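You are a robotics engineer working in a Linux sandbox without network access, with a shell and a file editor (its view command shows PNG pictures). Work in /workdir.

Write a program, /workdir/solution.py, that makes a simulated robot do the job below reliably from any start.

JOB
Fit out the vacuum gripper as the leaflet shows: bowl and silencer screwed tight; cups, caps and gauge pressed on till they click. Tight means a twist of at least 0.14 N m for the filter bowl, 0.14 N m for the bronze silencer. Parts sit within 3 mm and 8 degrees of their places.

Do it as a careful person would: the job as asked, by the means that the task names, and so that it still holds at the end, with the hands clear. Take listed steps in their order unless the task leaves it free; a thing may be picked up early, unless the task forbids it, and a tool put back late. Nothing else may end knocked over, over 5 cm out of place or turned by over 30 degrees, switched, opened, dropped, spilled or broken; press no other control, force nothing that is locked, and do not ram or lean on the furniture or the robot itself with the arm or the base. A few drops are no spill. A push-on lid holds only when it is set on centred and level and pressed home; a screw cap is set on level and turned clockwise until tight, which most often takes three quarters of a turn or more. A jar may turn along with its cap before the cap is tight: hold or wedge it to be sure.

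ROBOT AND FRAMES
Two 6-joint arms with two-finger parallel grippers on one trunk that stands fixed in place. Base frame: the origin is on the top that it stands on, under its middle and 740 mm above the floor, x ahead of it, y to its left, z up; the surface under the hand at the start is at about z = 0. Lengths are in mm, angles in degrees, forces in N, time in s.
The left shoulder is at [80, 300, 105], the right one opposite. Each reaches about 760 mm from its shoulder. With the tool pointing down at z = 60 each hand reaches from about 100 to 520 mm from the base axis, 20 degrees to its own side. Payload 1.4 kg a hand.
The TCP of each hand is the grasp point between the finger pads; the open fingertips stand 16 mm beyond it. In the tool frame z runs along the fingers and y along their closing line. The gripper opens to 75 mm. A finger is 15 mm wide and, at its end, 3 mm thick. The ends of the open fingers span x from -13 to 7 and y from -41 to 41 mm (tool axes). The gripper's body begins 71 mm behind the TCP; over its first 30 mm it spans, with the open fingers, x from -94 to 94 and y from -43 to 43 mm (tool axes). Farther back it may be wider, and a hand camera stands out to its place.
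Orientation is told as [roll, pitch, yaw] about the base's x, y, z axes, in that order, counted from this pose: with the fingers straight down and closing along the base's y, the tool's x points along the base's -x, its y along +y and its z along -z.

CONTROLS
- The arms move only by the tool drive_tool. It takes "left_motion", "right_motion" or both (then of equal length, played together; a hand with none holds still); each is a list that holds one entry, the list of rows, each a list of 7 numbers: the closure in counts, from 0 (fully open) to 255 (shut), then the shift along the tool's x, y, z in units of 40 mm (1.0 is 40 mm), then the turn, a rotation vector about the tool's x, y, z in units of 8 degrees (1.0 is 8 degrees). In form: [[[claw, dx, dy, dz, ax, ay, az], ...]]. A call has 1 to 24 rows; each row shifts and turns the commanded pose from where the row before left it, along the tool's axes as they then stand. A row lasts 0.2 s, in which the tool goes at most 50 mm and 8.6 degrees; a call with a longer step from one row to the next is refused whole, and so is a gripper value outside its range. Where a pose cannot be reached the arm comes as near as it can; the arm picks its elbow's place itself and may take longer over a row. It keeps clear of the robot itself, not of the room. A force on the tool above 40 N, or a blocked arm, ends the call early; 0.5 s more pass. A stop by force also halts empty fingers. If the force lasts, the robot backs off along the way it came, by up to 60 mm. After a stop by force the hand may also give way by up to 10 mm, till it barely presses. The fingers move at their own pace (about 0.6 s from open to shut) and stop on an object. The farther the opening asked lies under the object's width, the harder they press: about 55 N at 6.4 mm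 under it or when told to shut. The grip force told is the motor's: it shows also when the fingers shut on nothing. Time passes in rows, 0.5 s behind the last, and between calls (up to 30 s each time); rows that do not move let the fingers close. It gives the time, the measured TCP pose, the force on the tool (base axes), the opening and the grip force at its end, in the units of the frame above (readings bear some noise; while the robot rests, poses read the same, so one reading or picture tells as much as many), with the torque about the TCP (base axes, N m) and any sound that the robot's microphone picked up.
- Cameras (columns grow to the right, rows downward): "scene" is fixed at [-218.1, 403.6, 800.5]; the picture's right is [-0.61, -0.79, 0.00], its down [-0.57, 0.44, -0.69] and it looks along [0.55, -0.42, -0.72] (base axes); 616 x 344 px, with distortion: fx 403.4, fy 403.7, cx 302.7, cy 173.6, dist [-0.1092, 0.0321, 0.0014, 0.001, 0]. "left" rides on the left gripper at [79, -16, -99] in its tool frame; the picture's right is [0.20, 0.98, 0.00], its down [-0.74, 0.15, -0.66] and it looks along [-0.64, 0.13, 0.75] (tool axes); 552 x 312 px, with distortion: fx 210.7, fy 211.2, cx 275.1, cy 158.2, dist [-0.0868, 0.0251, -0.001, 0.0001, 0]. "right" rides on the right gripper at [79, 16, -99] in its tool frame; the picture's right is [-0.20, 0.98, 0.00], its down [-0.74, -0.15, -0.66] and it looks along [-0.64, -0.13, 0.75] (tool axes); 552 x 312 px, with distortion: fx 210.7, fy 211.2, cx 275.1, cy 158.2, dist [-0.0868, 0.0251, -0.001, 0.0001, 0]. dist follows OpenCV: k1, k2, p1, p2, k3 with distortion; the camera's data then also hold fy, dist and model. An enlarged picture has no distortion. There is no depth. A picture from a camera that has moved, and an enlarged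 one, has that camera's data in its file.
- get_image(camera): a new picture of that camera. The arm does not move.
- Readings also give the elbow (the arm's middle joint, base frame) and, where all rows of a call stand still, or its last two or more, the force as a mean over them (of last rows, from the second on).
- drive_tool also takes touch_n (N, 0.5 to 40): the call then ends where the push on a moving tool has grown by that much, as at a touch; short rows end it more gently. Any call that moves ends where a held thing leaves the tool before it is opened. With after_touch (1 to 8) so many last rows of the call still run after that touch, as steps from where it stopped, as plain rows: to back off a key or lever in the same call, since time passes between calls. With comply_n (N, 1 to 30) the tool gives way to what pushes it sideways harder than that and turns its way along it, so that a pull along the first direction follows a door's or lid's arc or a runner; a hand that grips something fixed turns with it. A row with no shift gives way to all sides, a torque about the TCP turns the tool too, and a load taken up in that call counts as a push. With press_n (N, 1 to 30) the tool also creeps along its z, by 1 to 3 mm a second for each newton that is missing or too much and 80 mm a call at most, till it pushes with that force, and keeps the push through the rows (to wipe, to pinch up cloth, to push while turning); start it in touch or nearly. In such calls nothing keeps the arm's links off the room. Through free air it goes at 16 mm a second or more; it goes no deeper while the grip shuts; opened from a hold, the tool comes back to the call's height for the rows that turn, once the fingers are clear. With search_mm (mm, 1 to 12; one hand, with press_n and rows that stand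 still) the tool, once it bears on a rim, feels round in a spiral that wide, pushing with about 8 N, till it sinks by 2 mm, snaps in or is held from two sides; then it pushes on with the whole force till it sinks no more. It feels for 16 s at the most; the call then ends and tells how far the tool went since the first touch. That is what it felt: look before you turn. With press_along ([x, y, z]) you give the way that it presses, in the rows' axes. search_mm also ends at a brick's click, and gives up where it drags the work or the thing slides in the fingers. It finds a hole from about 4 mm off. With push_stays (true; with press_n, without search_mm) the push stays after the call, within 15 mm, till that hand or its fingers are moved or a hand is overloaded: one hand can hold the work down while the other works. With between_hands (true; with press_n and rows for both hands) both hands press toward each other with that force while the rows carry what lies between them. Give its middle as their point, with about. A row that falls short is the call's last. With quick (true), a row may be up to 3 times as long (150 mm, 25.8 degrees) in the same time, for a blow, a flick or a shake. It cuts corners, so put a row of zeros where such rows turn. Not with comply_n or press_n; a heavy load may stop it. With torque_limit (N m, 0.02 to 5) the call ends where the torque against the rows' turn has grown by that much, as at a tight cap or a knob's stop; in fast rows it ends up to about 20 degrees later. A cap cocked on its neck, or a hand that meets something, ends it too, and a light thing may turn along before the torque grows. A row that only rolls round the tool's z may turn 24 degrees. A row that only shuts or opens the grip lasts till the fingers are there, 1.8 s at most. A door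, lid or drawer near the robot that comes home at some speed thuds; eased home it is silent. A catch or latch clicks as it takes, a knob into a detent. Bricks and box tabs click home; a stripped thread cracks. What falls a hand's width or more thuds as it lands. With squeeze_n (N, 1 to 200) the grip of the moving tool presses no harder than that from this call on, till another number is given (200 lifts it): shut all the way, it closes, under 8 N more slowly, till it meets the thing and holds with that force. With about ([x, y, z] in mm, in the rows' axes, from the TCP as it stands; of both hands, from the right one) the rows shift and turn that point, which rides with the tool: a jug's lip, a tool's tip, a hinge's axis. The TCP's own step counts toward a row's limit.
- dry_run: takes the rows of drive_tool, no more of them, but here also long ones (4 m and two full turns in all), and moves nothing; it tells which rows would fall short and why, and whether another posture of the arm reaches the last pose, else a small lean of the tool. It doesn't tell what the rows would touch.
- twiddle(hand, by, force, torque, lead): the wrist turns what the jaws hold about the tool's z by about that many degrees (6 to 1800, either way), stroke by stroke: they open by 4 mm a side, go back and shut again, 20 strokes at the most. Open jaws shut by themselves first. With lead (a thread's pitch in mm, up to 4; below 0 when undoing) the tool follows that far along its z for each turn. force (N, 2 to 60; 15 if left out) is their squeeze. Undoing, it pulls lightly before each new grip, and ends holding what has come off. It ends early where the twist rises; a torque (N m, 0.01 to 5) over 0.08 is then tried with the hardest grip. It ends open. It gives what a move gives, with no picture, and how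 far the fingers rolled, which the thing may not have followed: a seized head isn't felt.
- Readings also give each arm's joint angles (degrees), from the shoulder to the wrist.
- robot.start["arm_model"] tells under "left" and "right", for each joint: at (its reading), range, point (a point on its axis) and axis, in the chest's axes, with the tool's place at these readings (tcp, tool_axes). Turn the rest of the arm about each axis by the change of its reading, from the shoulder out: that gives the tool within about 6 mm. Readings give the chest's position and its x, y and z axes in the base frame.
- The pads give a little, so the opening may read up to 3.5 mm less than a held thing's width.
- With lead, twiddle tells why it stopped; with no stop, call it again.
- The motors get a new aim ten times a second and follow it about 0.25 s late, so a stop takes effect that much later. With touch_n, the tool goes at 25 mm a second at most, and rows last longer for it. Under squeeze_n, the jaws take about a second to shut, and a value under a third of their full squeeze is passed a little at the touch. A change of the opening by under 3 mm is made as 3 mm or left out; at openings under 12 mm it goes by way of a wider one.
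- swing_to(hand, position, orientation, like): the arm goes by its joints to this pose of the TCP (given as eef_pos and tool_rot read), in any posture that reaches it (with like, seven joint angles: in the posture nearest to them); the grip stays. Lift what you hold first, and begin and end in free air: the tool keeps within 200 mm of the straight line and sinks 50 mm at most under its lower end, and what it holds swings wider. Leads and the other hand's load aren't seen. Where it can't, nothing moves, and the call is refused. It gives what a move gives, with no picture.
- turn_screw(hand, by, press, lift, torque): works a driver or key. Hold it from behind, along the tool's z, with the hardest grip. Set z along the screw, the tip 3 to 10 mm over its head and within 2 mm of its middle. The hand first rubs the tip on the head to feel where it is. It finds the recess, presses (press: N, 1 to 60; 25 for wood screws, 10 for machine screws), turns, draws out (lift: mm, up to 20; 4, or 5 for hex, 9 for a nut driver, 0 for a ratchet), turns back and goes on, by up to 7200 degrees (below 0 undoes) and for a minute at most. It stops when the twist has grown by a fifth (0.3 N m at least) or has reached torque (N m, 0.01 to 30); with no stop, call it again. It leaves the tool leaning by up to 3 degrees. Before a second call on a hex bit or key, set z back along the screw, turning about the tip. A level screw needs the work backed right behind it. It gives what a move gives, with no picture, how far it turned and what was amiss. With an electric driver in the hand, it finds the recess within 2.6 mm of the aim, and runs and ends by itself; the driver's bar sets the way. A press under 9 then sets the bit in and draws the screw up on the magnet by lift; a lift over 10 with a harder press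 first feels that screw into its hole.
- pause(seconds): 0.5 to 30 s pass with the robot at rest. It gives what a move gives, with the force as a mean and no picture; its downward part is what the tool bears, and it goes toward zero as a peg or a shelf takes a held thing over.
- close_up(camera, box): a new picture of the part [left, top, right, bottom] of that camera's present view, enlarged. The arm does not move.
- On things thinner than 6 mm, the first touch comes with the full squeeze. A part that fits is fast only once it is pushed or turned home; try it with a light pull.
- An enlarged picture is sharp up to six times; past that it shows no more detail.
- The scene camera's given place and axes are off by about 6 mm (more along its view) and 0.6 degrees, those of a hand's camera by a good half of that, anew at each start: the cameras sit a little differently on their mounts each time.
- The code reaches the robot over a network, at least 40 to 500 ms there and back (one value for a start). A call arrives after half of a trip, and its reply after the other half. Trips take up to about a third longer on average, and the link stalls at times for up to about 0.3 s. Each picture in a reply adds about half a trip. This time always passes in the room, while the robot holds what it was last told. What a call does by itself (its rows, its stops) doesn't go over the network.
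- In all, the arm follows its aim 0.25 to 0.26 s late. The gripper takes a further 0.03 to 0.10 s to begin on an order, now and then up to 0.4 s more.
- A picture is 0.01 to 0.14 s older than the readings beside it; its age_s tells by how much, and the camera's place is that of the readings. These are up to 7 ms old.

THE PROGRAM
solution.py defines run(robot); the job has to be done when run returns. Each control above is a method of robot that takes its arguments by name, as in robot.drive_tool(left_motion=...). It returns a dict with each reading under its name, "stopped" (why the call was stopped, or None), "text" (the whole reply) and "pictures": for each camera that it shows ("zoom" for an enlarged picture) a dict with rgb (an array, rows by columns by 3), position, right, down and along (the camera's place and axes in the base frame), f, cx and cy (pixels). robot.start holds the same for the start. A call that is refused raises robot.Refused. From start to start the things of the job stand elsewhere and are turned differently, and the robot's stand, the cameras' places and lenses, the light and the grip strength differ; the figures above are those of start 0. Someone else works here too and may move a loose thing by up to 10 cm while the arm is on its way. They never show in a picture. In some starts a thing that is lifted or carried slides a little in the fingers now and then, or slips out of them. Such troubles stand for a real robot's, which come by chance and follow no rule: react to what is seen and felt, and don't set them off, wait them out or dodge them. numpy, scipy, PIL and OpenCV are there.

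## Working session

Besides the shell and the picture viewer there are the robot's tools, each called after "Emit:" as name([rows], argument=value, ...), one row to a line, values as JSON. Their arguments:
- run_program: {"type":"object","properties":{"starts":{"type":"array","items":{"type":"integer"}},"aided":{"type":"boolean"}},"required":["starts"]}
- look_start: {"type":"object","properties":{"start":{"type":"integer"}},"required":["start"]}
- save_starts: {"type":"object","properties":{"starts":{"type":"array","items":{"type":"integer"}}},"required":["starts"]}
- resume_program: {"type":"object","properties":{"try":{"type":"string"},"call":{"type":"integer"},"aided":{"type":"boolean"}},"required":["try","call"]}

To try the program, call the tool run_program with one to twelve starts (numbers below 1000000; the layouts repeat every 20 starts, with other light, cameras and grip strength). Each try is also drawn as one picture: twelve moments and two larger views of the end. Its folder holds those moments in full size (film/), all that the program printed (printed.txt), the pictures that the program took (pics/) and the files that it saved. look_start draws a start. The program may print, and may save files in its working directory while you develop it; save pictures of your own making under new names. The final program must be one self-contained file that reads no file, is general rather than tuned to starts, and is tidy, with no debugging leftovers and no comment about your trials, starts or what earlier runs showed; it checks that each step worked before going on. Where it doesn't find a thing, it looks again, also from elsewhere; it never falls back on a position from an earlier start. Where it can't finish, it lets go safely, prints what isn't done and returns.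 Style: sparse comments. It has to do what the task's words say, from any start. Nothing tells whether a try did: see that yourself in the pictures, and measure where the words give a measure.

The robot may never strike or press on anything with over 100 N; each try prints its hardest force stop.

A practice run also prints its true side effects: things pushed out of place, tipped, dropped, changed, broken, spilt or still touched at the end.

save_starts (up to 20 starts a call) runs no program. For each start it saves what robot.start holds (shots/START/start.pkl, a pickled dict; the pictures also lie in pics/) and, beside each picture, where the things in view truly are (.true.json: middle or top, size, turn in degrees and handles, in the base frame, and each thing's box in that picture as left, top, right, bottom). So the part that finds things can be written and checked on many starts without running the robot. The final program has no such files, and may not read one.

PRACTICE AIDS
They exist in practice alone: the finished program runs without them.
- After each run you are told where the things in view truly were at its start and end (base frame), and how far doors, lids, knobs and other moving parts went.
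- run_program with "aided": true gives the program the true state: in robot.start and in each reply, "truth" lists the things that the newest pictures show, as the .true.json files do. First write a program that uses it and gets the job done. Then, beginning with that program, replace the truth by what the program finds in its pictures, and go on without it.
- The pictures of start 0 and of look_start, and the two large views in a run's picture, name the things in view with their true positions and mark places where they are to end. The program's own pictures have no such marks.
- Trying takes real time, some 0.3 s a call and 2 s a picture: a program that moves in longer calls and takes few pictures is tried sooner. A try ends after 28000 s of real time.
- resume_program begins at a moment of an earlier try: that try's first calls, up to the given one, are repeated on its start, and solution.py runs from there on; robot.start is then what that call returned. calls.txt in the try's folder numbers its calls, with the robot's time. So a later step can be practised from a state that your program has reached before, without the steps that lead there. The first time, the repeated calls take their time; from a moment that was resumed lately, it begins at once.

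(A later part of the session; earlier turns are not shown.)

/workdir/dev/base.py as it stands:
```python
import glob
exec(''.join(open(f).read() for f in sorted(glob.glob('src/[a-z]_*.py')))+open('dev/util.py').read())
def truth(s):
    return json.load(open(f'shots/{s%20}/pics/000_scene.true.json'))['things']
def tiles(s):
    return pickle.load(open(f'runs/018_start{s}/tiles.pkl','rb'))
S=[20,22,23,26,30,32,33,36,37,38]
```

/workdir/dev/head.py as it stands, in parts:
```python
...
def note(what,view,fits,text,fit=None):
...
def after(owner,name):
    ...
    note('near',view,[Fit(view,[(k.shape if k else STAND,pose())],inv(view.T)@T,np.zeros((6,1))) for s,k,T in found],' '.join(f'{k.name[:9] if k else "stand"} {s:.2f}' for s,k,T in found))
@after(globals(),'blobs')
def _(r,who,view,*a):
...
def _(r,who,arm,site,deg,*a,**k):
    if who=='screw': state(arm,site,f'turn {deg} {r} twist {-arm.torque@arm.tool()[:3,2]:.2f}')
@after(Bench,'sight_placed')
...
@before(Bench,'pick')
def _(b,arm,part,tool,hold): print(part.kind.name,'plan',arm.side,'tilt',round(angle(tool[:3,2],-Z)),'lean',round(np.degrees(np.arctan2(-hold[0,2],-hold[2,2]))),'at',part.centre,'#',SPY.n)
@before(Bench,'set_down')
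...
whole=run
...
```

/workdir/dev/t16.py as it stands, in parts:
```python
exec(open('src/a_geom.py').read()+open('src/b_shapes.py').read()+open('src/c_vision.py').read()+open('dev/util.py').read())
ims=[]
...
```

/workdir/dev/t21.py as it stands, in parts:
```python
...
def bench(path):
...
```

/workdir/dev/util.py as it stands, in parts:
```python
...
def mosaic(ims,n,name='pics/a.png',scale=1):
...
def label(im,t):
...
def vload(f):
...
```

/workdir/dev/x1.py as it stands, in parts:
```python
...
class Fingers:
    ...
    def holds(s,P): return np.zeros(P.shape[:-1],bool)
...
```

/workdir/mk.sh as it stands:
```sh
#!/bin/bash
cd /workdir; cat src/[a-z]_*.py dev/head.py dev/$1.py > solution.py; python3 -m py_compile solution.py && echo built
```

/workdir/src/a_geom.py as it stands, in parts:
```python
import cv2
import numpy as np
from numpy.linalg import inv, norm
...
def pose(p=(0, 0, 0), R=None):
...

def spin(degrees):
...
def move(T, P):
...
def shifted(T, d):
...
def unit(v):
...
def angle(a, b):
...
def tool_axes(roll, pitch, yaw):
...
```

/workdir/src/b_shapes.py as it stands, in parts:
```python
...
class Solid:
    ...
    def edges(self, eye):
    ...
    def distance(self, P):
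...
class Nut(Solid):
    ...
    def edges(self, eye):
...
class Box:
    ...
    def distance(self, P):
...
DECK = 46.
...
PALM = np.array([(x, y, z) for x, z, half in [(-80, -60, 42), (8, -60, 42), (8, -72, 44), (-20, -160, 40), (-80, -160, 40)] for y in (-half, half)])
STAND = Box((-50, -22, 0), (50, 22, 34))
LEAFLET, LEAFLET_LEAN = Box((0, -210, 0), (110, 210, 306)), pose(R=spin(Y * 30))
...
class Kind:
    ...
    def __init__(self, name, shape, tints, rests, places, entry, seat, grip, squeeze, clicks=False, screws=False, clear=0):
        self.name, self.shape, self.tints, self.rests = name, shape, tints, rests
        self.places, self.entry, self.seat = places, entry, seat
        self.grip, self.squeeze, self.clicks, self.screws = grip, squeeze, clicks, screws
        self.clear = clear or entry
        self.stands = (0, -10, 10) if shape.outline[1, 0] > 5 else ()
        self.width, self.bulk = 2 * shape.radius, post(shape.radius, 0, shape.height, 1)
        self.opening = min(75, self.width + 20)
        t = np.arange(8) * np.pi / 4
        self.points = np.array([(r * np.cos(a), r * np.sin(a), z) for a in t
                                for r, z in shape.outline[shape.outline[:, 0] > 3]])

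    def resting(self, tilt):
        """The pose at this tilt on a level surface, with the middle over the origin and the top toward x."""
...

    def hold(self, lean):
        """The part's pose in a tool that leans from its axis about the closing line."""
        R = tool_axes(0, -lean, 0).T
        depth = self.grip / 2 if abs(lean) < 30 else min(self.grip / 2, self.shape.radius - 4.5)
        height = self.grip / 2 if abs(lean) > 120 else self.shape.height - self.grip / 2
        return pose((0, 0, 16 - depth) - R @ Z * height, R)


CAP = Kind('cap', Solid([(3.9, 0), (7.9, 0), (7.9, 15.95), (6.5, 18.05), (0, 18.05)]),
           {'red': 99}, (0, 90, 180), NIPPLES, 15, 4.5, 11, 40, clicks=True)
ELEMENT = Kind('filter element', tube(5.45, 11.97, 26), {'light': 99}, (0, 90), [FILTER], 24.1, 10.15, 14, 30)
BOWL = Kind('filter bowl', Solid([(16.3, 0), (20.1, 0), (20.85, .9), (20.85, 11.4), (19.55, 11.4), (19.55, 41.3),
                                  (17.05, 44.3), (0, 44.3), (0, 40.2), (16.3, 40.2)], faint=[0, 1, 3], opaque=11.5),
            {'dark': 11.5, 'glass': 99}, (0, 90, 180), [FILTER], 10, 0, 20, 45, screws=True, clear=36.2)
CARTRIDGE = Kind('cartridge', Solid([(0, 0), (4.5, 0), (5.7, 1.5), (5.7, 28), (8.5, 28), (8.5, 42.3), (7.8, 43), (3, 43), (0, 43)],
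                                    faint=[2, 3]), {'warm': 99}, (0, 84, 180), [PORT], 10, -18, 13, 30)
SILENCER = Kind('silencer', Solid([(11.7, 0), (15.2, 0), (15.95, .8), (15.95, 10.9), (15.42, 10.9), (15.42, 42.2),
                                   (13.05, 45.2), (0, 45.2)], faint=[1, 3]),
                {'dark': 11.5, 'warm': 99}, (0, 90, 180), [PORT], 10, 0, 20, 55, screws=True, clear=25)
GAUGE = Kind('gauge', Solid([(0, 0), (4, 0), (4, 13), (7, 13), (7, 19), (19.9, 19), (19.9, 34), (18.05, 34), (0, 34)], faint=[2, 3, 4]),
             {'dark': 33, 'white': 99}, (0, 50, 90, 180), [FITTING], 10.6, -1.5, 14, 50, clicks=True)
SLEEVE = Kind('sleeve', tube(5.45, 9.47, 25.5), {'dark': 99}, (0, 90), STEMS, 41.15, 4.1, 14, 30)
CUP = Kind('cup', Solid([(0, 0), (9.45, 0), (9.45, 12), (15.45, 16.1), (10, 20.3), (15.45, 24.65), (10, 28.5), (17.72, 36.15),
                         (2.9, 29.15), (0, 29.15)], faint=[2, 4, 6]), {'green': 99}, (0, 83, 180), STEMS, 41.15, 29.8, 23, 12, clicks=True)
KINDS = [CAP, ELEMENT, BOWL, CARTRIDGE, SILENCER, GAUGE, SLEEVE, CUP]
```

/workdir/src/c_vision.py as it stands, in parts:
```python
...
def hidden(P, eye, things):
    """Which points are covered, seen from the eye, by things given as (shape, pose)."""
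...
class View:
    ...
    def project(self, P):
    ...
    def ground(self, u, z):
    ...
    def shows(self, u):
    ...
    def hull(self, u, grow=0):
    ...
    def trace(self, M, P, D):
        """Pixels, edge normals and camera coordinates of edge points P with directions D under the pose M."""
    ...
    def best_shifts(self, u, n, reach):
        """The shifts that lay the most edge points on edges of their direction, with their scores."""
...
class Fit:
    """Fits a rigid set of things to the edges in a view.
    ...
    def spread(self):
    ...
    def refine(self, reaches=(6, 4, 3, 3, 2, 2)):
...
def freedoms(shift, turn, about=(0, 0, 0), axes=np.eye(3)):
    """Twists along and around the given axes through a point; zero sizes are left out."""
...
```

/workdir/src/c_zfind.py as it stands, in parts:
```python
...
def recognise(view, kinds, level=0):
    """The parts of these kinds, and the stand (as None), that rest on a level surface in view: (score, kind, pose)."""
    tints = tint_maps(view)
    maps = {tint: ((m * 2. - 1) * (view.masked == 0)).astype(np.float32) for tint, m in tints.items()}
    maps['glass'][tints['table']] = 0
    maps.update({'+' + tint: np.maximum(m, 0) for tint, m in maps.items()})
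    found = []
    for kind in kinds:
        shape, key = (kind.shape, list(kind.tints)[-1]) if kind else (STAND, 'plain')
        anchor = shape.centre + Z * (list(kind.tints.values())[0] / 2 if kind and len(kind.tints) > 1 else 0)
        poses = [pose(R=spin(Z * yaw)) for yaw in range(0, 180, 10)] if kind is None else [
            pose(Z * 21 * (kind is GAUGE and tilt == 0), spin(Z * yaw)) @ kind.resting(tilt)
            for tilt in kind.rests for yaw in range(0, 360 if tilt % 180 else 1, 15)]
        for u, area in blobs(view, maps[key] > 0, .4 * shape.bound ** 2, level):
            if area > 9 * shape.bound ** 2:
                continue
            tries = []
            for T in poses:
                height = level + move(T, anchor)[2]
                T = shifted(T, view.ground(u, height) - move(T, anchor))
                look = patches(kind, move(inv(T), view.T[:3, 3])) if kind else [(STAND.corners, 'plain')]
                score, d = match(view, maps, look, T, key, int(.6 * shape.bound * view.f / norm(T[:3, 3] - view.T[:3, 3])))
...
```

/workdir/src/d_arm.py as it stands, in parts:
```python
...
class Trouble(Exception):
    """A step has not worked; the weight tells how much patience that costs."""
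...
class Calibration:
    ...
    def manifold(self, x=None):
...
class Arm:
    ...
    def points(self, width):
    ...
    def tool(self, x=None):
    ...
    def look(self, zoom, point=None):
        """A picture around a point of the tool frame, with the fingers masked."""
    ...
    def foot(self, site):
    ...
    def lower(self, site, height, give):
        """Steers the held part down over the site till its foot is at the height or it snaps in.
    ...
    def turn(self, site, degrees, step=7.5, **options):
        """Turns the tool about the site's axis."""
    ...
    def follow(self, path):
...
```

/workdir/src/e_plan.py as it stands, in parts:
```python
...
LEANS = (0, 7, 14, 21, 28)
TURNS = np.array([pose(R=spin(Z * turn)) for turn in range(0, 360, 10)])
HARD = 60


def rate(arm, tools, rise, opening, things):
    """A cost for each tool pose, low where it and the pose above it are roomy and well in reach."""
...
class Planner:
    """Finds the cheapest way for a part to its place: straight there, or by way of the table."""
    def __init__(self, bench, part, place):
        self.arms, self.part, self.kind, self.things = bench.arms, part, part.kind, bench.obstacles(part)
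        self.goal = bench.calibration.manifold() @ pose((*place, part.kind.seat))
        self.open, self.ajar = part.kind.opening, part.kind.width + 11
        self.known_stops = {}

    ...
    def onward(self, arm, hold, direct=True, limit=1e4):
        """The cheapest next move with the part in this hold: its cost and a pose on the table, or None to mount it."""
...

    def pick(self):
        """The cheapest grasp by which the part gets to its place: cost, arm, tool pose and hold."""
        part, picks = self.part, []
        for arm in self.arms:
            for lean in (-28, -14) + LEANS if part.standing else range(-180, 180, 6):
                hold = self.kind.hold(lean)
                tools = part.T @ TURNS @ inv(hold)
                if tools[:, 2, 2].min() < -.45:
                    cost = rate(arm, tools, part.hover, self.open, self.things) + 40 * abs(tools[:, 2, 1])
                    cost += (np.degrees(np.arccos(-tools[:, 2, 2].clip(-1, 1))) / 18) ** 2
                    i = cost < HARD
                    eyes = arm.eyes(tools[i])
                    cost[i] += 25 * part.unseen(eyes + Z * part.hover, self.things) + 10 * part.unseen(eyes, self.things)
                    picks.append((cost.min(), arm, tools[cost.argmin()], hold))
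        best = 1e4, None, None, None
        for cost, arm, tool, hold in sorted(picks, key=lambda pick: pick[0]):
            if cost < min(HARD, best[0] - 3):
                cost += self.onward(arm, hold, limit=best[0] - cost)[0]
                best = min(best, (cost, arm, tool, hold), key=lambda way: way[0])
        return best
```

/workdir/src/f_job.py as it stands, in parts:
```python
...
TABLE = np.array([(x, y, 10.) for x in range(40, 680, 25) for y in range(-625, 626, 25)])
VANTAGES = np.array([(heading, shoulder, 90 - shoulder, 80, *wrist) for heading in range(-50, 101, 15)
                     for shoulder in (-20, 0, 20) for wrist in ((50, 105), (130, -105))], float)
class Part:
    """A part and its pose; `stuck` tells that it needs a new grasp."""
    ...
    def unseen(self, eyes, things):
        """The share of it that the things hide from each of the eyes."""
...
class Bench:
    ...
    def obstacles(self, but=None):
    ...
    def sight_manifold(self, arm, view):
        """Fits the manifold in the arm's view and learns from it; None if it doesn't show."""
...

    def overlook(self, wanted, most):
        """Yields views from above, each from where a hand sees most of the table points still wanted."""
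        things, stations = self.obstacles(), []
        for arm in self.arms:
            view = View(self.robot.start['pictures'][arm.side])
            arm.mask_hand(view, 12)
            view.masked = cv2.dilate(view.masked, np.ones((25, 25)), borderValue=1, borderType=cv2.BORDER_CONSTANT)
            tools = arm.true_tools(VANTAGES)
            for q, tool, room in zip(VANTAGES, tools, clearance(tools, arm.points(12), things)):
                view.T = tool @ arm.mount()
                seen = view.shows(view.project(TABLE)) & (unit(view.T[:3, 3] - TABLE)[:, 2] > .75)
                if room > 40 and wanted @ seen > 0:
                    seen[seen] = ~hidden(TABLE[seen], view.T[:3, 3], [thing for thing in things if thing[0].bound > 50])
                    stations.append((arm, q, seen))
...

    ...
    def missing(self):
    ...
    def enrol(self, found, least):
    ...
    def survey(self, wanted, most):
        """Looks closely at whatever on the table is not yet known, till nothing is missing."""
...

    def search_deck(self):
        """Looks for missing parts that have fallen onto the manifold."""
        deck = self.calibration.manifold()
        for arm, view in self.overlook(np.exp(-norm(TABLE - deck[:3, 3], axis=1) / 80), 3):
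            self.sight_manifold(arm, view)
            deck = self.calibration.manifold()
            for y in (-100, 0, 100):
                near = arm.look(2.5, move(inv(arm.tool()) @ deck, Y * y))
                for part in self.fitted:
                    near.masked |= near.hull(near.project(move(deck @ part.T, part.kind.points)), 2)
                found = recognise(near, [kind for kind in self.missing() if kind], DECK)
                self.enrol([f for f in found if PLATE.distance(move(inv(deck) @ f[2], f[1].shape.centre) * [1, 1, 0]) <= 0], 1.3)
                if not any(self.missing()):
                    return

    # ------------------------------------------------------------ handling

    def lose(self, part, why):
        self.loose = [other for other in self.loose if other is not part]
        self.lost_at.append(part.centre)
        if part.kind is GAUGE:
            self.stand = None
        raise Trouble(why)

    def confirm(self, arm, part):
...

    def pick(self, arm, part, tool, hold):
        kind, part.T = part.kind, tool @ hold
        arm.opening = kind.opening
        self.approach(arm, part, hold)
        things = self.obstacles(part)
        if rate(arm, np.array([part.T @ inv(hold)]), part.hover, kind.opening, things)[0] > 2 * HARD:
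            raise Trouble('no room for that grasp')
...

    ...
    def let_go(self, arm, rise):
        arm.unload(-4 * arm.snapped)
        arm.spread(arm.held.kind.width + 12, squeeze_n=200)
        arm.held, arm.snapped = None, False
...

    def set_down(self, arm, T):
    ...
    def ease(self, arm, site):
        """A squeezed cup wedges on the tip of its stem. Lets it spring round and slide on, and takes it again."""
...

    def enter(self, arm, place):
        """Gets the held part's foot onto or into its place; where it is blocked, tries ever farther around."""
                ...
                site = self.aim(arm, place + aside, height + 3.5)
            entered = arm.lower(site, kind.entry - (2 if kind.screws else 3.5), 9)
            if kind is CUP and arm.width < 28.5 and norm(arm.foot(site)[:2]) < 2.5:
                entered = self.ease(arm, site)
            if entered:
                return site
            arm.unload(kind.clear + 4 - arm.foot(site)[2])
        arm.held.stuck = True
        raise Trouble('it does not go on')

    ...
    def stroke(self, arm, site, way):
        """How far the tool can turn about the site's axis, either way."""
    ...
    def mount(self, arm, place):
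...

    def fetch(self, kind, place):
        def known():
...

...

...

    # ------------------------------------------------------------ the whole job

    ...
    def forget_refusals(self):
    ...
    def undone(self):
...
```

```bash
cd /workdir; python3 - <<'E'
p='src/a_geom.py';s=open(p).read()
s=s.replace("import cv2\n","from collections import namedtuple\n\nimport cv2\n",1)
open(p,'w').write(s)

p='src/e_plan.py';s=open(p).read()
s=s.replace("HARD = 60\n","HARD = 60\nGrasp = namedtuple('Grasp', 'cost part arm tool hold opening')\n")
s=s.replace("self.open, self.ajar = part.kind.opening, part.kind.width + 11","self.open, self.ajar = part.kind.width + 20, part.kind.width + 11")
s=s[:s.index("    def pick(self):")]+'''    def best_grasp(self, arm, tools, holds, opening, extra):
        """The best of these ways to take the part: roomy, upright and with a clear view."""
        part = self.part
        cost = rate(arm, tools, part.hover, opening, self.things) + extra
        cost += (np.degrees(np.arccos(-tools[:, 2, 2].clip(-1, 1))) / 18) ** 2
        eyes = arm.eyes(tools[cost < HARD])
        cost[cost < HARD] += 25 * part.unseen(eyes + Z * part.hover, self.things) + 10 * part.unseen(eyes, self.things)
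        i = cost.argmin()
        return Grasp(cost[i], part, arm, tools[i], holds[i], opening)

    def pick(self):
        """The cheapest grasp by which the part gets to its place, or None."""
        grasps, best = [], None
        for arm in self.arms:
            for lean in (-28, -14) + LEANS if self.part.standing else range(-180, 180, 6):
                hold = self.kind.hold(lean)
                tools = self.part.T @ TURNS @ inv(hold)
                if tools[:, 2, 2].min() < -.45:
                    grasps.append(self.best_grasp(arm, tools, [hold] * len(tools), self.open, 40 * abs(tools[:, 2, 1])))
        for grasp in sorted(grasps, key=lambda grasp: grasp.cost):
            limit = best.cost - grasp.cost if best else 1e4
            if grasp.cost < 1.5 * HARD and limit > 3:
                rest = self.onward(grasp.arm, grasp.hold, limit=limit)[0]
                best = grasp._replace(cost=grasp.cost + rest) if rest < limit else best
        return best

    def rescue(self):
        """Any grasp that gets the part out of a tight spot, by its ends or askew if need be; or None."""
        T, kind, grasps = self.part.T, self.kind, []
        P = move(T, kind.points)
        along = move(T, np.linspace(Z * 4, Z * (kind.shape.height - 4), 5)[0 if kind.stands else 3:])
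        depths = np.minimum(6, along[:, 2] - P[:, 2].min() - 4.5)
        for yaw in range(0, 360, 10):
            across = spin(Z * yaw) @ Y
            middles = along + np.outer(((P @ across).max() + (P @ across).min()) / 2 - along @ across, across)
            tools = np.array([pose(middle, tool_axes(0, lean, yaw)) @ pose(Z * (depth - 16))
                              for middle, depth in zip(middles, depths) if depth > 2 for lean in range(-45, 46, 9)])
            askew = 15 * abs(np.sin(2 * np.arccos(np.clip(across @ T[:3, 2], -1, 1))))
            grasps += [self.best_grasp(arm, tools, inv(tools) @ T, np.ptp(P @ across) + play, askew + 100 / play)
                       for arm in self.arms for play in (9, 18)]
        best = min(grasps, key=lambda grasp: grasp.cost)
        return best if best.cost < 2 * HARD else None

'''
open(p,'w').write(s)

p='src/b_shapes.py';s=open(p).read()
s=s.replace("        self.opening = min(75, self.width + 20)\n","")
open(p,'w').write(s)

p='src/f_job.py';s=open(p).read()
s=s.replace('''    def pick(self, arm, part, tool, hold):
        kind, part.T = part.kind, tool @ hold
        arm.opening = kind.opening
''','''    def pick(self, part, arm, tool, hold, opening):
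        kind, part.T, arm.opening = part.kind, tool @ hold, opening
''')
s=s.replace("part.hover, kind.opening, things)[0] > 2 * HARD","part.hover, opening, things)[0] > 2 * HARD")
s=s.replace("arm.spread(arm.held.kind.width + 12, squeeze_n=200)","arm.spread(max(arm.held.kind.width, arm.width + 2) + 12, squeeze_n=200)")
s=s.replace("arm.held.stuck = True","arm.held.stuck = bool(arm.held.kind.stands)")
old=s[s.index("    def fetch(self, kind, place):"):s.index("    # ------------------------------------------------------------ the whole job")]
new='''    def seek(self, kind):
        """The loose parts of a kind; first looks for what was lost or is not yet found."""
        while self.lost_at:
            self.survey(np.exp(-norm(TABLE - self.lost_at.pop(), axis=1) / 120), 4)
            if any(self.missing()):
                self.search_deck()
        if all(part.kind is not kind for part in self.loose):
            self.survey(np.ones(len(TABLE)), 14)
        parts = [part for part in self.loose if part.kind is kind]
        if not parts:
            self.lost_at.append(self.calibration.manifold()[:3, 3])
            raise Trouble('none is in sight', 10)
        return parts

    def choose(self, parts, place):
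        """The best grasp on one of the parts, else one that gets a part or its neighbour out of the way."""
        grasps = [grasp for part in parts if (grasp := Planner(self, part, place).pick())]
        if grasps:
            return min(grasps, key=lambda grasp: grasp.cost)
        near = [other for other in self.loose if other.kind is not GAUGE and norm(other.centre - parts[0].centre) < 70]
        for part in parts + sorted(near, key=lambda other: norm(other.centre - parts[0].centre)):
            if grasp := Planner(self, part, place).rescue():
                part.stuck = True
                return grasp
        self.forget_refusals()
        self.lose(parts[0], 'it cannot be grasped', 4)

    def fetch(self, kind, place):
        grasp = self.choose(self.seek(kind), place)
        try:
            self.pick(*grasp[1:])
        except Trouble:
            grasp.arm.refused.append(grasp.tool)
            raise
        return grasp.arm

    def install(self, kind, place):
        """Takes a part of this kind to its place, by way of the table where the grasp has to change."""
        for _ in range(6):
            arm = next((arm for arm in self.arms if arm.held), None) or self.fetch(kind, place)
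            planner = Planner(self, arm.held, place if arm.held.kind is kind else arm.held.kind.places[0])
            stop = planner.onward(arm, arm.hold, not arm.held.stuck)[1]
            if stop is None:
                return self.mount(arm, place)
            self.set_down(arm, stop)
        raise Trouble('it finds no way to its place', 4)

'''
s=s.replace(old,new)
s=s.replace('''    def lose(self, part, why):''','''    def lose(self, part, *why):''').replace("        raise Trouble(why)\n","        raise Trouble(*why)\n")
s=s.replace('''    def enter(self, arm, place):''','''    def wiggle(self, arm, site, height):
        """Turns a part that rests on a rim to and fro, so that it finds its way down to this height."""
        for way in (1, -1, 1, -1):
            if arm.foot(site)[2] > arm.held.kind.entry + 1 or norm(arm.foot(site)[:2]) > 2.5:
                break
            arm.turn(site, np.clip(self.stroke(arm, site, way), -25, 25), 5)
            if arm.lower(site, height, 11):
                return True
        return False

    def enter(self, arm, place):''')
s=s.replace('''            entered = arm.lower(site, kind.entry - (2 if kind.screws else 3.5), 9)
            if kind is CUP and arm.width < 28.5 and norm(arm.foot(site)[:2]) < 2.5:
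                entered = self.ease(arm, site)
            if entered:
''','''            height = kind.entry - (2 if kind.screws else 3.5)
            entered = arm.lower(site, height, 9)
            if kind is CUP and arm.width < 28.5 and norm(arm.foot(site)[:2]) < 2.5:
                entered = self.ease(arm, site)
            if entered or kind is not CUP and self.wiggle(arm, site, height):
''')
open(p,'w').write(s)

p='dev/head.py';s=open(p).read()
s=s.replace("def _(b,arm,part,tool,hold): print(part.kind.name,'plan',","def _(b,part,arm,tool,hold,opening): print(part.kind.name,'plan','RESCUE'*part.stuck,f'open {opening:.0f} along {abs(hold[1,2]):.1f}',")
s=s.replace("if who=='screw': state","if who in('screw','wiggle'): state")
open(p,'w').write(s)
E
grep -n "opening" src/*.py | grep -v "arm.opening\|self.opening"; python3 --version
cat > dev/t46.py <<'E'
exec(open('dev/t21.py').read().split("if __name__")[0])
def show(tag,b,p,place):
    t=time.time();g=Planner(b,p,place).pick();how='pick'
    if g is None: g=Planner(b,p,place).rescue();how='rescue'
    if g is None: print(tag,'NONE');return
    c,stop=Planner(b,p,place).onward(g.arm,g.hold,how=='pick')
    print(tag,how,f'cost {g.cost:.0f} {g.arm.side} tilt {angle(g.tool[:3,2],-Z):.0f} open {g.opening:.0f} along {abs(g.hold[1,2]):.2f} cpu {time.time()-t:.1f} onward {c:.0f}',stop is not None and (stop[:3,3].round(),round(angle(stop[:3,2],Z))))
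for path,kind,xy,tilt in [('028_start98/state_1',CAP,(522,-245),90),('028_start94/state_4',CARTRIDGE,(495,-45),84),('028_start107/state_2',ELEMENT,(527,120),90)]:
  for yaw in range(0,180,30):
    b=bench(f'runs/{path}.pkl');place=np.array([p for k,p in b.undone() if k is kind][0])
    b.loose=[p for p in b.loose if p.kind is not kind];p=Part(kind,pose((*xy,0),spin(Z*yaw))@kind.resting(tilt));b.loose.append(p)
    show(f'{kind.name} {yaw}',b,p,place)
E
python3 dev/t46.py
```

```text
src/d_arm.py:224:    def spread(self, opening, **options):
src/e_plan.py:6:Grasp = namedtuple('Grasp', 'cost part arm tool hold opening')
src/e_plan.py:9:def rate(arm, tools, rise, opening, things):
src/e_plan.py:17:    room[margin > 1] = clearance(both[margin > 1].reshape(-1, 4, 4), arm.points(opening), things, 30).reshape(-1, 2).min(1)
src/e_plan.py:98:    def best_grasp(self, arm, tools, holds, opening, extra):
src/e_plan.py:101:        cost = rate(arm, tools, part.hover, opening, self.things) + extra
src/e_plan.py:106:        return Grasp(cost[i], part, arm, tools[i], holds[i], opening)
src/f_job.py:325:    def pick(self, part, arm, tool, hold, opening):
src/f_job.py:329:        if rate(arm, np.array([part.T @ inv(hold)]), part.hover, opening, things)[0] > 2 * HARD:
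Python 3.13.15
cap 0 rescue cost 16 right tilt 0 open 36 along 1.00 cpu 2.9 onward 69 (array([ 193., -526.,    8.]), 90)
cap 30 rescue cost 17 right tilt 0 open 36 along 1.00 cpu 3.2 onward 69 (array([ 247., -434.,    8.]), 90)
cap 60 rescue cost 24 right tilt 27 open 36 along 0.17 cpu 2.8 onward 74 (array([ 243., -432.,    8.]), 90)
cap 90 pick cost 80 right tilt 0 open 36 along 0.00 cpu 1.2 onward 69 (array([ 248., -435.,    8.]), 90)
cap 120 pick cost 83 right tilt 0 open 36 along 0.00 cpu 1.5 onward 69 (array([ 193., -526.,    8.]), 90)
cap 150 rescue cost 24 right tilt 0 open 40 along 0.94 cpu 3.1 onward 69 (array([ 247., -434.,    8.]), 90)
cartridge 0 pick cost 104 right tilt 18 open 37 along 0.00 cpu 1.6 onward 82 (array([ 316., -361.,    8.]), 90)
cartridge 30 pick cost 120 right tilt 18 open 37 along 0.00 cpu 1.7 onward 82 (array([ 316., -361.,    8.]), 90)
cartridge 60 pick cost 122 right tilt 18 open 37 along 0.00 cpu 1.3 onward 82 (array([ 316., -361.,    8.]), 90)
cartridge 90 pick cost 101 left tilt 36 open 37 along 0.00 cpu 1.9 onward 86 (array([236., -94.,   8.]), 90)
cartridge 120 rescue cost 39 left tilt 36 open 55 along 0.64 cpu 2.8 onward 93 (array([236., -94.,   8.]), 90)
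cartridge 150 rescue cost 52 right tilt 18 open 62 along 0.99 cpu 2.8 onward 84 (array([ 320., -362.,    8.]), 90)
filter element 0 pick cost 82 left tilt 18 open 44 along 0.00 cpu 1.2 onward 71 (array([362., 347.,  12.]), 90)
filter element 30 pick cost 108 left tilt 21 open 44 along 0.00 cpu 1.5 onward 71 (array([362., 347.,  12.]), 90)
filter element 60 rescue cost 17 left tilt 18 open 44 along 1.00 cpu 3.0 onward 68 (array([366., 349.,  12.]), 90)
filter element 90 rescue cost 15 left tilt 18 open 44 along 1.00 cpu 3.0 onward 68 (array([366., 349.,  12.]), 90)
filter element 120 rescue cost 15 left tilt 18 open 42 along 0.00 cpu 2.8 onward 68 (array([432., 424.,  12.]), 90)
filter element 150 pick cost 64 left tilt 42 open 44 along 0.00 cpu 1.7 onward 34 (array([359., 362.,   2.]), 10)
```

```bash
cd /workdir; python3 - <<'E'
p='src/e_plan.py';s=open(p).read()
old=s[s.index("        part = self.part\n        cost = rate(arm, tools, part.hover, opening"):s.index("        i = cost.argmin()\n        return Grasp")]
new='''        part, cost = self.part, rate(arm, tools, self.part.hover, opening, self.things)
        eyes, free = arm.eyes(tools[cost < HARD]), cost < HARD
        cost = np.where(free, cost + extra + (np.degrees(np.arccos(-tools[:, 2, 2].clip(-1, 1))) / 18) ** 2, np.inf)
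        cost[free] += 25 * part.unseen(eyes + Z * part.hover, self.things) + 10 * part.unseen(eyes, self.things)
'''
s=s.replace(old,new)
s=s.replace("            if grasp.cost < 1.5 * HARD and limit > 3:","            if grasp.cost < np.inf and limit > 3:")
s=s.replace("return best if best.cost < 2 * HARD else None","return best if best.cost < np.inf else None")
open(p,'w').write(s)
E
cat > dev/t47.py <<'E'
exec(open('dev/t21.py').read().split("if __name__")[0])
rng=np.random.default_rng(int(sys.argv[1]));runs=sorted(glob.glob('runs/026_start*/'));import collections;C=collections.Counter()
for it in range(int(sys.argv[2])):
    k=int(rng.choice([0,2,3,4,5,5,5,5,6,8,10,13,14]));f=rng.choice(runs)+f'state_{k}.pkl'
    if not os.path.exists(f): continue
    b=bench(f);kind,place=b.undone()[0];place=np.array(place)
    parts=[p for p in b.loose if p.kind is kind]
    if not parts: continue
    b.loose.remove(parts[0]);things=b.obstacles();W=b.calibration.manifold();deck=rng.random()<.25
    for _ in range(300):
        xy=move(W,rng.uniform([-45,-135,0],[45,140,0])) if deck else move(W,rng.normal(0,[110,190,0]))*[1,1,0]
        tilt=rng.choice([r for r in kind.rests if r or kind.stands]+[kind.rests[1]]*3)
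        T=pose(xy,spin(Z*rng.uniform(0,360)))@kind.resting(tilt);P=move(T,np.vstack([kind.points,kind.shape.centre]))+Z*.5
        if 60<xy[0]<580 and abs(xy[1])<560 and min(s.distance(move(inv(U),P)).min() for s,U in things)>0: break
    p=Part(kind,T);b.loose.append(p);b.lost_at=[]
    try:
        g=b.choose([p],place);how=('other' if g.part is not p else 'rescue' if p.stuck else 'pick')
        c,stop=Planner(b,g.part,place if g.part is p else g.part.kind.places[0]).onward(g.arm,g.hold,not g.part.stuck)
        if c>3*HARD: how+=' aside' if c<1e3 else ' NOWAY'
    except Trouble: how='NONE'
    C[deck,how]+=1
    if how.split()[-1] in('NONE','NOWAY','other'): print(how,f[9:16],kind.name,tilt,'at',p.centre,'rel',move(inv(W),p.centre),'axis',W[:3,:3].T@T[:3,2],flush=True)
print(sorted(C.items()))
E
sed -i '1s/^/import os\n/' dev/t47.py; export OMP_NUM_THREADS=1 OPENBLAS_NUM_THREADS=1; (timeout 550 python3 dev/t47.py 1 150 > /tmp/a1.txt & timeout 550 python3 dev/t47.py 2 150 > /tmp/a2.txt; wait); cat /tmp/a1.txt /tmp/a2.txt
```

```text
[((False, 'pick'), 100), ((False, 'rescue'), 9), ((True, 'pick'), 21), ((True, 'pick aside'), 1), ((True, 'rescue'), 12)]
NONE start92 cup 83 at [400.84 -74.53  61.58] rel [13.   27.91 15.58] axis [-0.99 -0.09  0.12]
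[((False, 'pick'), 108), ((False, 'pick aside'), 1), ((False, 'rescue'), 5), ((True, 'NONE'), 1), ((True, 'pick'), 20), ((True, 'rescue'), 12)]
```

```bash
cd /workdir; cat dev/util.py; ls runs/028_start105/v0{207,208,209,213,214,215,219,220,221}*; ls runs/028_start105/state*
```

```text
import pickle, json, glob, os, time, sys
np.set_printoptions(suppress=True,linewidth=200,precision=2)
def show(view,fits=(),k=2,crop=None,pts=None,gamma=.8):
    im=(255*(view.rgb[:,:,::-1]/255)**gamma).astype(np.uint8)
    im=cv2.resize(im,None,fx=k,fy=k,interpolation=cv2.INTER_CUBIC)
    U=[]
    for f in fits:
        u,n,_=view.trace(f.M,*f.outline());U.append(u[view.shows(u)])
    if pts is not None: U.append(pts)
    for j,u in enumerate(U):
        for x,y in u:
            if abs(x)<5000 and abs(y)<5000: cv2.circle(im,(int((x+.5)*k*8-4),int((y+.5)*k*8-4)),7,[(0,255,0),(255,0,255),(0,255,255)][j%3],-1,cv2.LINE_AA,3)
    if crop is not None:
        x,y,w,h=crop;im=cv2.getRectSubPix(im,(w,h),(float(x*k),float(y*k)))
    return im
def mosaic(ims,n,name='pics/a.png',scale=1):
    h=max(i.shape[0] for i in ims);w=max(i.shape[1] for i in ims)
    ims=[np.pad(i,((0,h-i.shape[0]),(0,w-i.shape[1]),(0,0))) for i in ims]
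    ims+= [ims[0]*0]*(-len(ims)%n)
    m=np.vstack([np.hstack(ims[i:i+n]) for i in range(0,len(ims),n)])
    if scale!=1: m=cv2.resize(m,None,fx=scale,fy=scale,interpolation=cv2.INTER_AREA)
    cv2.imwrite(name,m)
def label(im,t):
    im=np.ascontiguousarray(im);cv2.putText(im,t,(3,14),0,.45,(0,0,0),3);cv2.putText(im,t,(3,14),0,.45,(255,255,255),1);return im
def load(run,call,cam='zoom'):
    b=f'{run}/pics/{call:03d}_{cam}';j=json.load(open(b+'.json'));j['rgb']=cv2.imread(b+'.png')[:,:,::-1];return View(j)
def zooms(run):
    return sorted(int(os.path.basename(f).split('_')[0]) for f in glob.glob(run+'/pics/*_zoom.png'))
def vload(f):
    d=pickle.load(open(f,'rb'));T=d['T'];v=View(dict(rgb=d['rgb'],f=d['f'],cx=d['middle'][0],cy=d['middle'][1],position=T[:3,3],right=T[:3,0],down=T[:3,1],along=T[:3,2]))
    v.masked=np.unpackbits(d['masked'])[:v.masked.size].reshape(v.masked.shape);v.d=d;return v
def tintpic(v):
    m=tint_maps(v);im=np.zeros(v.rgb.shape,np.uint8);im[m['table']]=(120,60,0)
    im[m['plain']]=(110,110,110);im[m['dark']&~m['light']]=(0,0,0);im[m['dark']&m['light']]=(60,60,60);im[m['white']]=(255,255,255);im[m['white']&m['glass']]=(200,200,200)
    im[m['red']]=(0,0,255);im[m['green']]=(0,200,0);im[m['warm']]=(0,200,255);return im
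runs/028_start105/v0207_near.pkl
runs/028_start105/v0208_near.pkl
runs/028_start105/v0209_near.pkl
runs/028_start105/v0213_near.pkl
runs/028_start105/v0214_near.pkl
runs/028_start105/v0215_near.pkl
runs/028_start105/v0219_near.pkl
runs/028_start105/v0220_near.pkl
runs/028_start105/v0221_near.pkl
runs/028_start105/state_0.pkl
runs/028_start105/state_1.pkl
runs/028_start105/state_2.pkl
```

```bash
cd /workdir; python3 - <<'E'
p='src/b_shapes.py';s=open(p).read()
s=s.replace('''    def hold(self, lean):''','''    def poses(self):
        """All the ways in which it may rest over the origin."""
        return [pose(R=spin(Z * yaw)) @ self.resting(tilt) for tilt in self.rests for yaw in range(0, 360 if tilt % 180 else 1, 15)]

    def hold(self, lean):''')
open(p,'w').write(s)

p='src/c_zfind.py';s=open(p).read()
s=s.replace('''        poses = [pose(R=spin(Z * yaw)) for yaw in range(0, 180, 10)] if kind is None else [
            pose(Z * 21 * (kind is GAUGE and tilt == 0), spin(Z * yaw)) @ kind.resting(tilt)
            for tilt in kind.rests for yaw in range(0, 360 if tilt % 180 else 1, 15)]
''','''        poses = kind.poses() if kind else [pose(R=spin(Z * yaw)) for yaw in range(0, 180, 10)]
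        if kind is GAUGE:
            poses[0] = shifted(poses[0], Z * GAUGE_IN_STAND)
''')
s+='''

def make_out(view, kind, spots, things):
    """A part that rests among the things near one of the spots, found by its edges alone: (score, kind, pose)."""
    eye, tries = view.T[:3, 3], []
    for rest in kind.poses():
        for spot in spots[view.shows(view.project(spots))]:
            T = shifted(rest, spot)
            P, D = kind.shape.edges(move(inv(T), eye))
            seen = ~hidden(P[::3], move(inv(T), eye), [(kind.shape, pose())])
            u, n, Q = view.trace(inv(view.T) @ T, P[::3][seen], D[::3][seen])
            middle = view.project(move(T, kind.shape.centre))
            for score, d in view.best_shifts(u, n, 13 * view.f / Q[:, 2].mean())[:1]:
                height = move(T, kind.shape.centre)[2]
                tries.append((score / len(u), shifted(T, view.ground(middle + d, height) - view.ground(middle, height))))
    best = 0, kind, None
    for _, T in sorted(tries, key=lambda t: -t[0])[:25]:
        free = freedoms([2, 2, 1], [.5, .5, 6], kind.shape.centre, T[:3, :3].T)
        fit = Fit(view, [(kind.shape, pose())], inv(view.T) @ T, free, [(s, inv(T) @ U) for s, U in things]).refine()
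        inside = min(s.distance(move(inv(U) @ view.T @ fit.M, kind.points)).min() for s, U in things) < -3
        if fit.count > 80 and not inside:
            best = max(best, (fit.share, kind, view.T @ fit.M), key=lambda f: f[0])
    return best
'''
open(p,'w').write(s)
p='src/b_shapes.py';s=open(p).read()
s=s.replace("STAND = Box((-50, -22, 0), (50, 22, 34))","STAND, GAUGE_IN_STAND = Box((-50, -22, 0), (50, 22, 34)), 21")
open(p,'w').write(s)
E
cat > dev/t48.py <<'E'
exec(open('dev/t21.py').read().split("if __name__")[0])
b=bench('runs/028_start105/state_2.pkl');W=b.calibration.manifold();b.loose=[p for p in b.loose if p.kind is not ELEMENT]
spots=move(W,np.array([(x,y,0.) for x in range(-44,45,22) for y in range(-132,140,22)]));ims=[]
for n in (207,208,215,219,220):
    v=vload(f'runs/028_start105/v0{n}_near.pkl')
    for kind in (ELEMENT,BOWL,GAUGE)[:1+2*(n in(208,220))]:
        t=time.time();s,k,T=make_out(v,kind,spots,b.obstacles());print(n,kind.name,round(s,2),T is not None and (move(T,kind.shape.centre),T[:3,2]),round(time.time()-t,1))
        ims.append(label(show(v,[Fit(v,[(kind.shape,pose())],inv(v.T)@T,np.zeros((6,1)))] if s else [],1),f'{n} {kind.name} {s:.2f}'))
mosaic(ims,3,scale=.85)
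E
python3 dev/t48.py
```

```text
207 filter element 0.58 (array([ 338.94, -140.56,   57.98]), array([ 0.03,  1.  , -0.  ])) 3.5
208 filter element 0.91 (array([355.19,  68.86,  59.61]), array([0., 0., 1.])) 4.2
208 filter bowl 0.43 (array([347.16,  67.66,  66.84]), array([-1.  , -0.01, -0.01])) 6.7
208 gauge 0.53 (array([342.41, -21.82,  65.81]), array([-1.  ,  0.03,  0.  ])) 9.5
215 filter element 0.83 (array([355.95,  68.81,  58.47]), array([ 0., -0.,  1.])) 3.1
219 filter element 0.91 (array([356.21,  64.33,  59.2 ]), array([0.01, 0.  , 1.  ])) 4.6
220 filter element 0.9 (array([356.18,  64.49,  59.14]), array([0.01, 0.  , 1.  ])) 4.4
220 filter bowl 0.47 (array([354.93,  74.16,  66.15]), array([-1.  ,  0.02, -0.  ])) 7.1
220 gauge 0.73 (array([353.49,  73.16,  66.42]), array([-1.  ,  0.04, -0.01])) 9.6
```

View /workdir/pics/a.png

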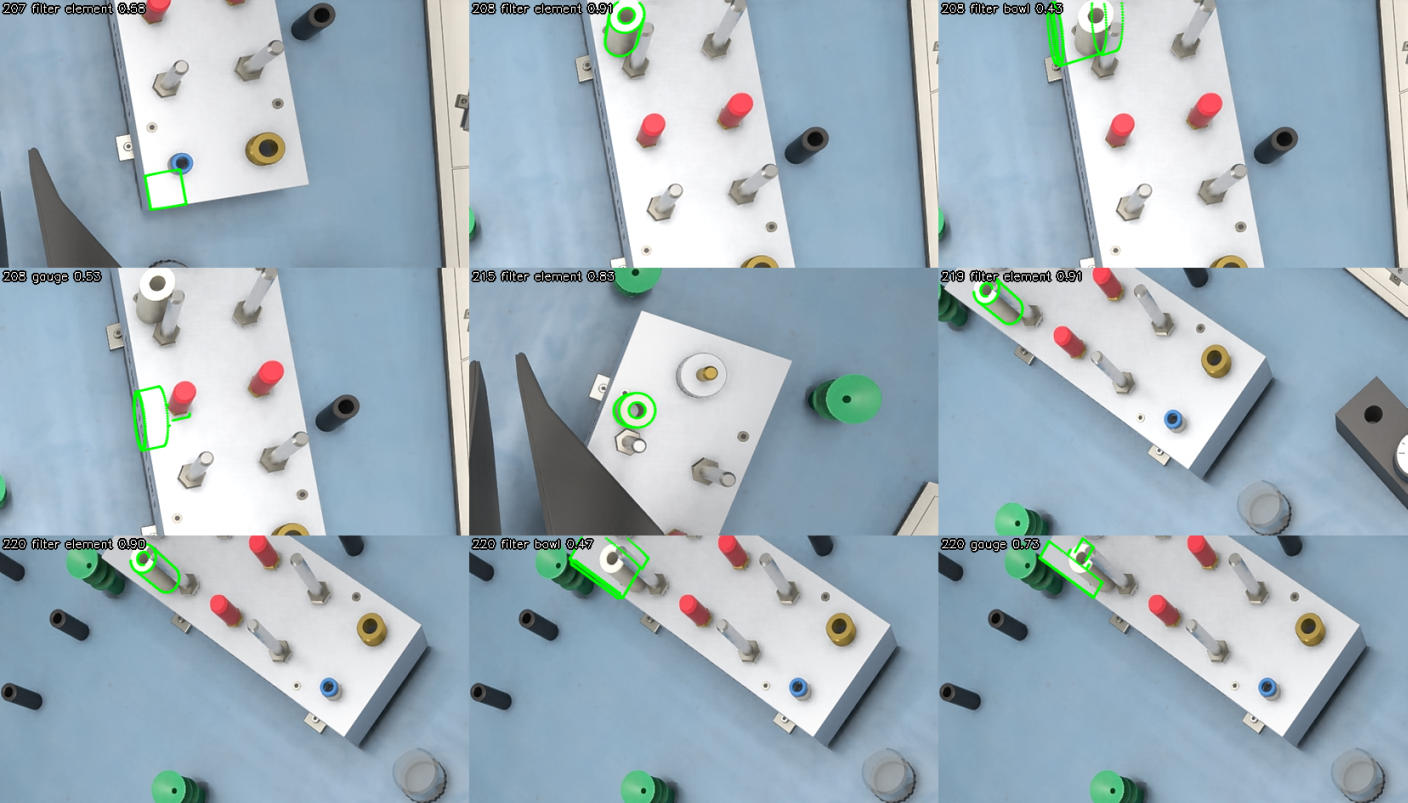

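```bash
cd /workdir; python3 - <<'E'
p='src/f_job.py';s=open(p).read()
s=s.replace('''    def overlook(self, wanted, most):
        """Yields views from above, each from where a hand sees most of the table points still wanted."""''','''    def overlook(self, wanted, most, points=TABLE):
        """Yields views from above, each from where a hand sees most of the points still wanted."""''')
s=s.replace("seen = view.shows(view.project(TABLE)) & (unit(view.T[:3, 3] - TABLE)[:, 2] > .75)","seen = view.shows(view.project(points)) & (unit(view.T[:3, 3] - points)[:, 2] > .75)")
s=s.replace("seen[seen] = ~hidden(TABLE[seen],","seen[seen] = ~hidden(points[seen],")
old=s[s.index("    def search_deck(self):"):s.index("    # ------------------------------------------------------------ handling")]
new='''    def search_deck(self):
        """Looks for missing parts that have fallen onto the manifold; light ones show there only by their edges."""
        doubtful = []
        for arm, view in self.overlook(np.ones(len(DECK_SPOTS)), 3, move(self.calibration.manifold(), DECK_SPOTS + Z)):
            self.sight_manifold(arm, view)
            deck = self.calibration.manifold()
            for y in (-100, 0, 100):
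                near = arm.look(2.5, move(inv(arm.tool()) @ deck, Y * y))
                for part in self.fitted:
                    near.masked |= near.hull(near.project(move(deck @ part.T, part.kind.points)), 2)
                found = recognise(near, [kind for kind in self.missing() if kind and kind not in LIGHT_KINDS], DECK)
                self.enrol([f for f in found if norm(move(deck, DECK_SPOTS) - f[2][:3, 3], axis=1).min() < 45], 1.3)
                spots = move(deck, DECK_SPOTS[abs(DECK_SPOTS[:, 1] - y) < 60])
                doubtful += [make_out(near, kind, spots, self.obstacles()) for kind in self.missing() if kind in LIGHT_KINDS]
                self.enrol(doubtful, .8)
                if not any(self.missing()):
                    return
        self.enrol(doubtful, .65)

'''
s=s.replace(old,new)
s=s.replace("VANTAGES = np","DECK_SPOTS = np.array([(x, y, 0.) for x in range(-44, 45, 22) for y in range(-132, 133, 22)])\nVANTAGES = np")
s=s.replace("norm(move(deck, DECK_SPOTS) - f[2][:3, 3], axis=1).min() < 45","PLATE.distance(move(inv(deck) @ f[2], f[1].shape.centre) * [1, 1, 0]) <= 0")
open(p,'w').write(s)
p='src/b_shapes.py';s=open(p).read()
s=s.replace("KINDS = [CAP, ELEMENT, BOWL, CARTRIDGE, SILENCER, GAUGE, SLEEVE, CUP]\n","KINDS = [CAP, ELEMENT, BOWL, CARTRIDGE, SILENCER, GAUGE, SLEEVE, CUP]\nLIGHT_KINDS = [ELEMENT, BOWL, GAUGE]\n")
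open(p,'w').write(s)
p='dev/head.py';s=open(p).read()
s=s.replace("@after(globals(),'blobs')","""@after(globals(),'make_out')
def _(r,who,view,kind,*a):
    print('      make_out',kind.name,round(r[0],2));note('edge',view,[Fit(view,[(kind.shape,pose())],inv(view.T)@r[2],np.zeros((6,1)))] if r[0] else [],f'{r[0]:.2f}')
@after(globals(),'blobs')""")
open(p,'w').write(s)
E
grep -n "def obstacles" -A8 src/f_job.py; grep -n "def mask_known" -A10 src/f_job.py
```

```text
59:    def obstacles(self, but=None):
60-        W = self.calibration.manifold()
61-        things = [(LEAFLET, self.leaflet), (STAND, self.stand)] + [(shape, W @ T) for shape, T in MANIFOLD + FEET]
62-        things += [(part.kind.bulk, W @ part.T) for part in self.fitted]
63-        things += [(part.kind.bulk, part.T) for part in self.loose if part is not but]
64-        return ROBOT + [thing for thing in things if thing[1] is not None]
65-
66-    def hand(self, arm):
67-        if arm.held is None:
230:    def mask_known(self, view, but=None):
231-        for shape, T in self.obstacles(but):
232-            if shape is STAND and GAUGE in self.missing():
233-                continue
234-            Q = move(inv(view.T) @ T, hull_points(shape))
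235-            if Q[:, 2].max() > 30:
236-                Q[:, 2] = np.maximum(Q[:, 2], 30)
237-                view.masked |= view.hull(view.pixel(Q), 3 * view.f / Q[:, 2].mean() + 1)
238-
239-    def missing(self):
240-        present = [part.kind for part in self.loose + self.fitted + [arm.held for arm in self.arms if arm.held]]
```

```bash
cd /workdir; cat > dev/x16.py <<'E'
def main(robot):
    seed=int(abs(robot.start['left_eef_pos'][2]*1000+robot.start['right_eef_pos'][0]*77));rng=np.random.default_rng(seed)
    todo=[k for k in KINDS if rng.random()<.6];follow=Arm.follow;late=[SILENCER]
    print('will drop',[k.name for k in todo])
    def dropping(arm,path):
        kind=arm.held and arm.held.kind
        if kind in todo or kind in late and any(f.name=='enter' for f in traceback.extract_stack()):
            share=rng.uniform(.25,1) if kind in todo else .65+seed%97/97*.3
            (todo if kind in todo else late).remove(kind);n=max(2,int(len(path)*share));follow(arm,path[:n])
            print('   DROP',kind.name,'at',move(arm.tool()@arm.hold,kind.shape.centre),'#',SPY.n)
            arm.spread(kind.width+10);arm.spread(0);return False
        return follow(arm,path)
    Arm.follow=dropping
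    whole(robot)
E
./mk.sh x16
```

```text
built
```

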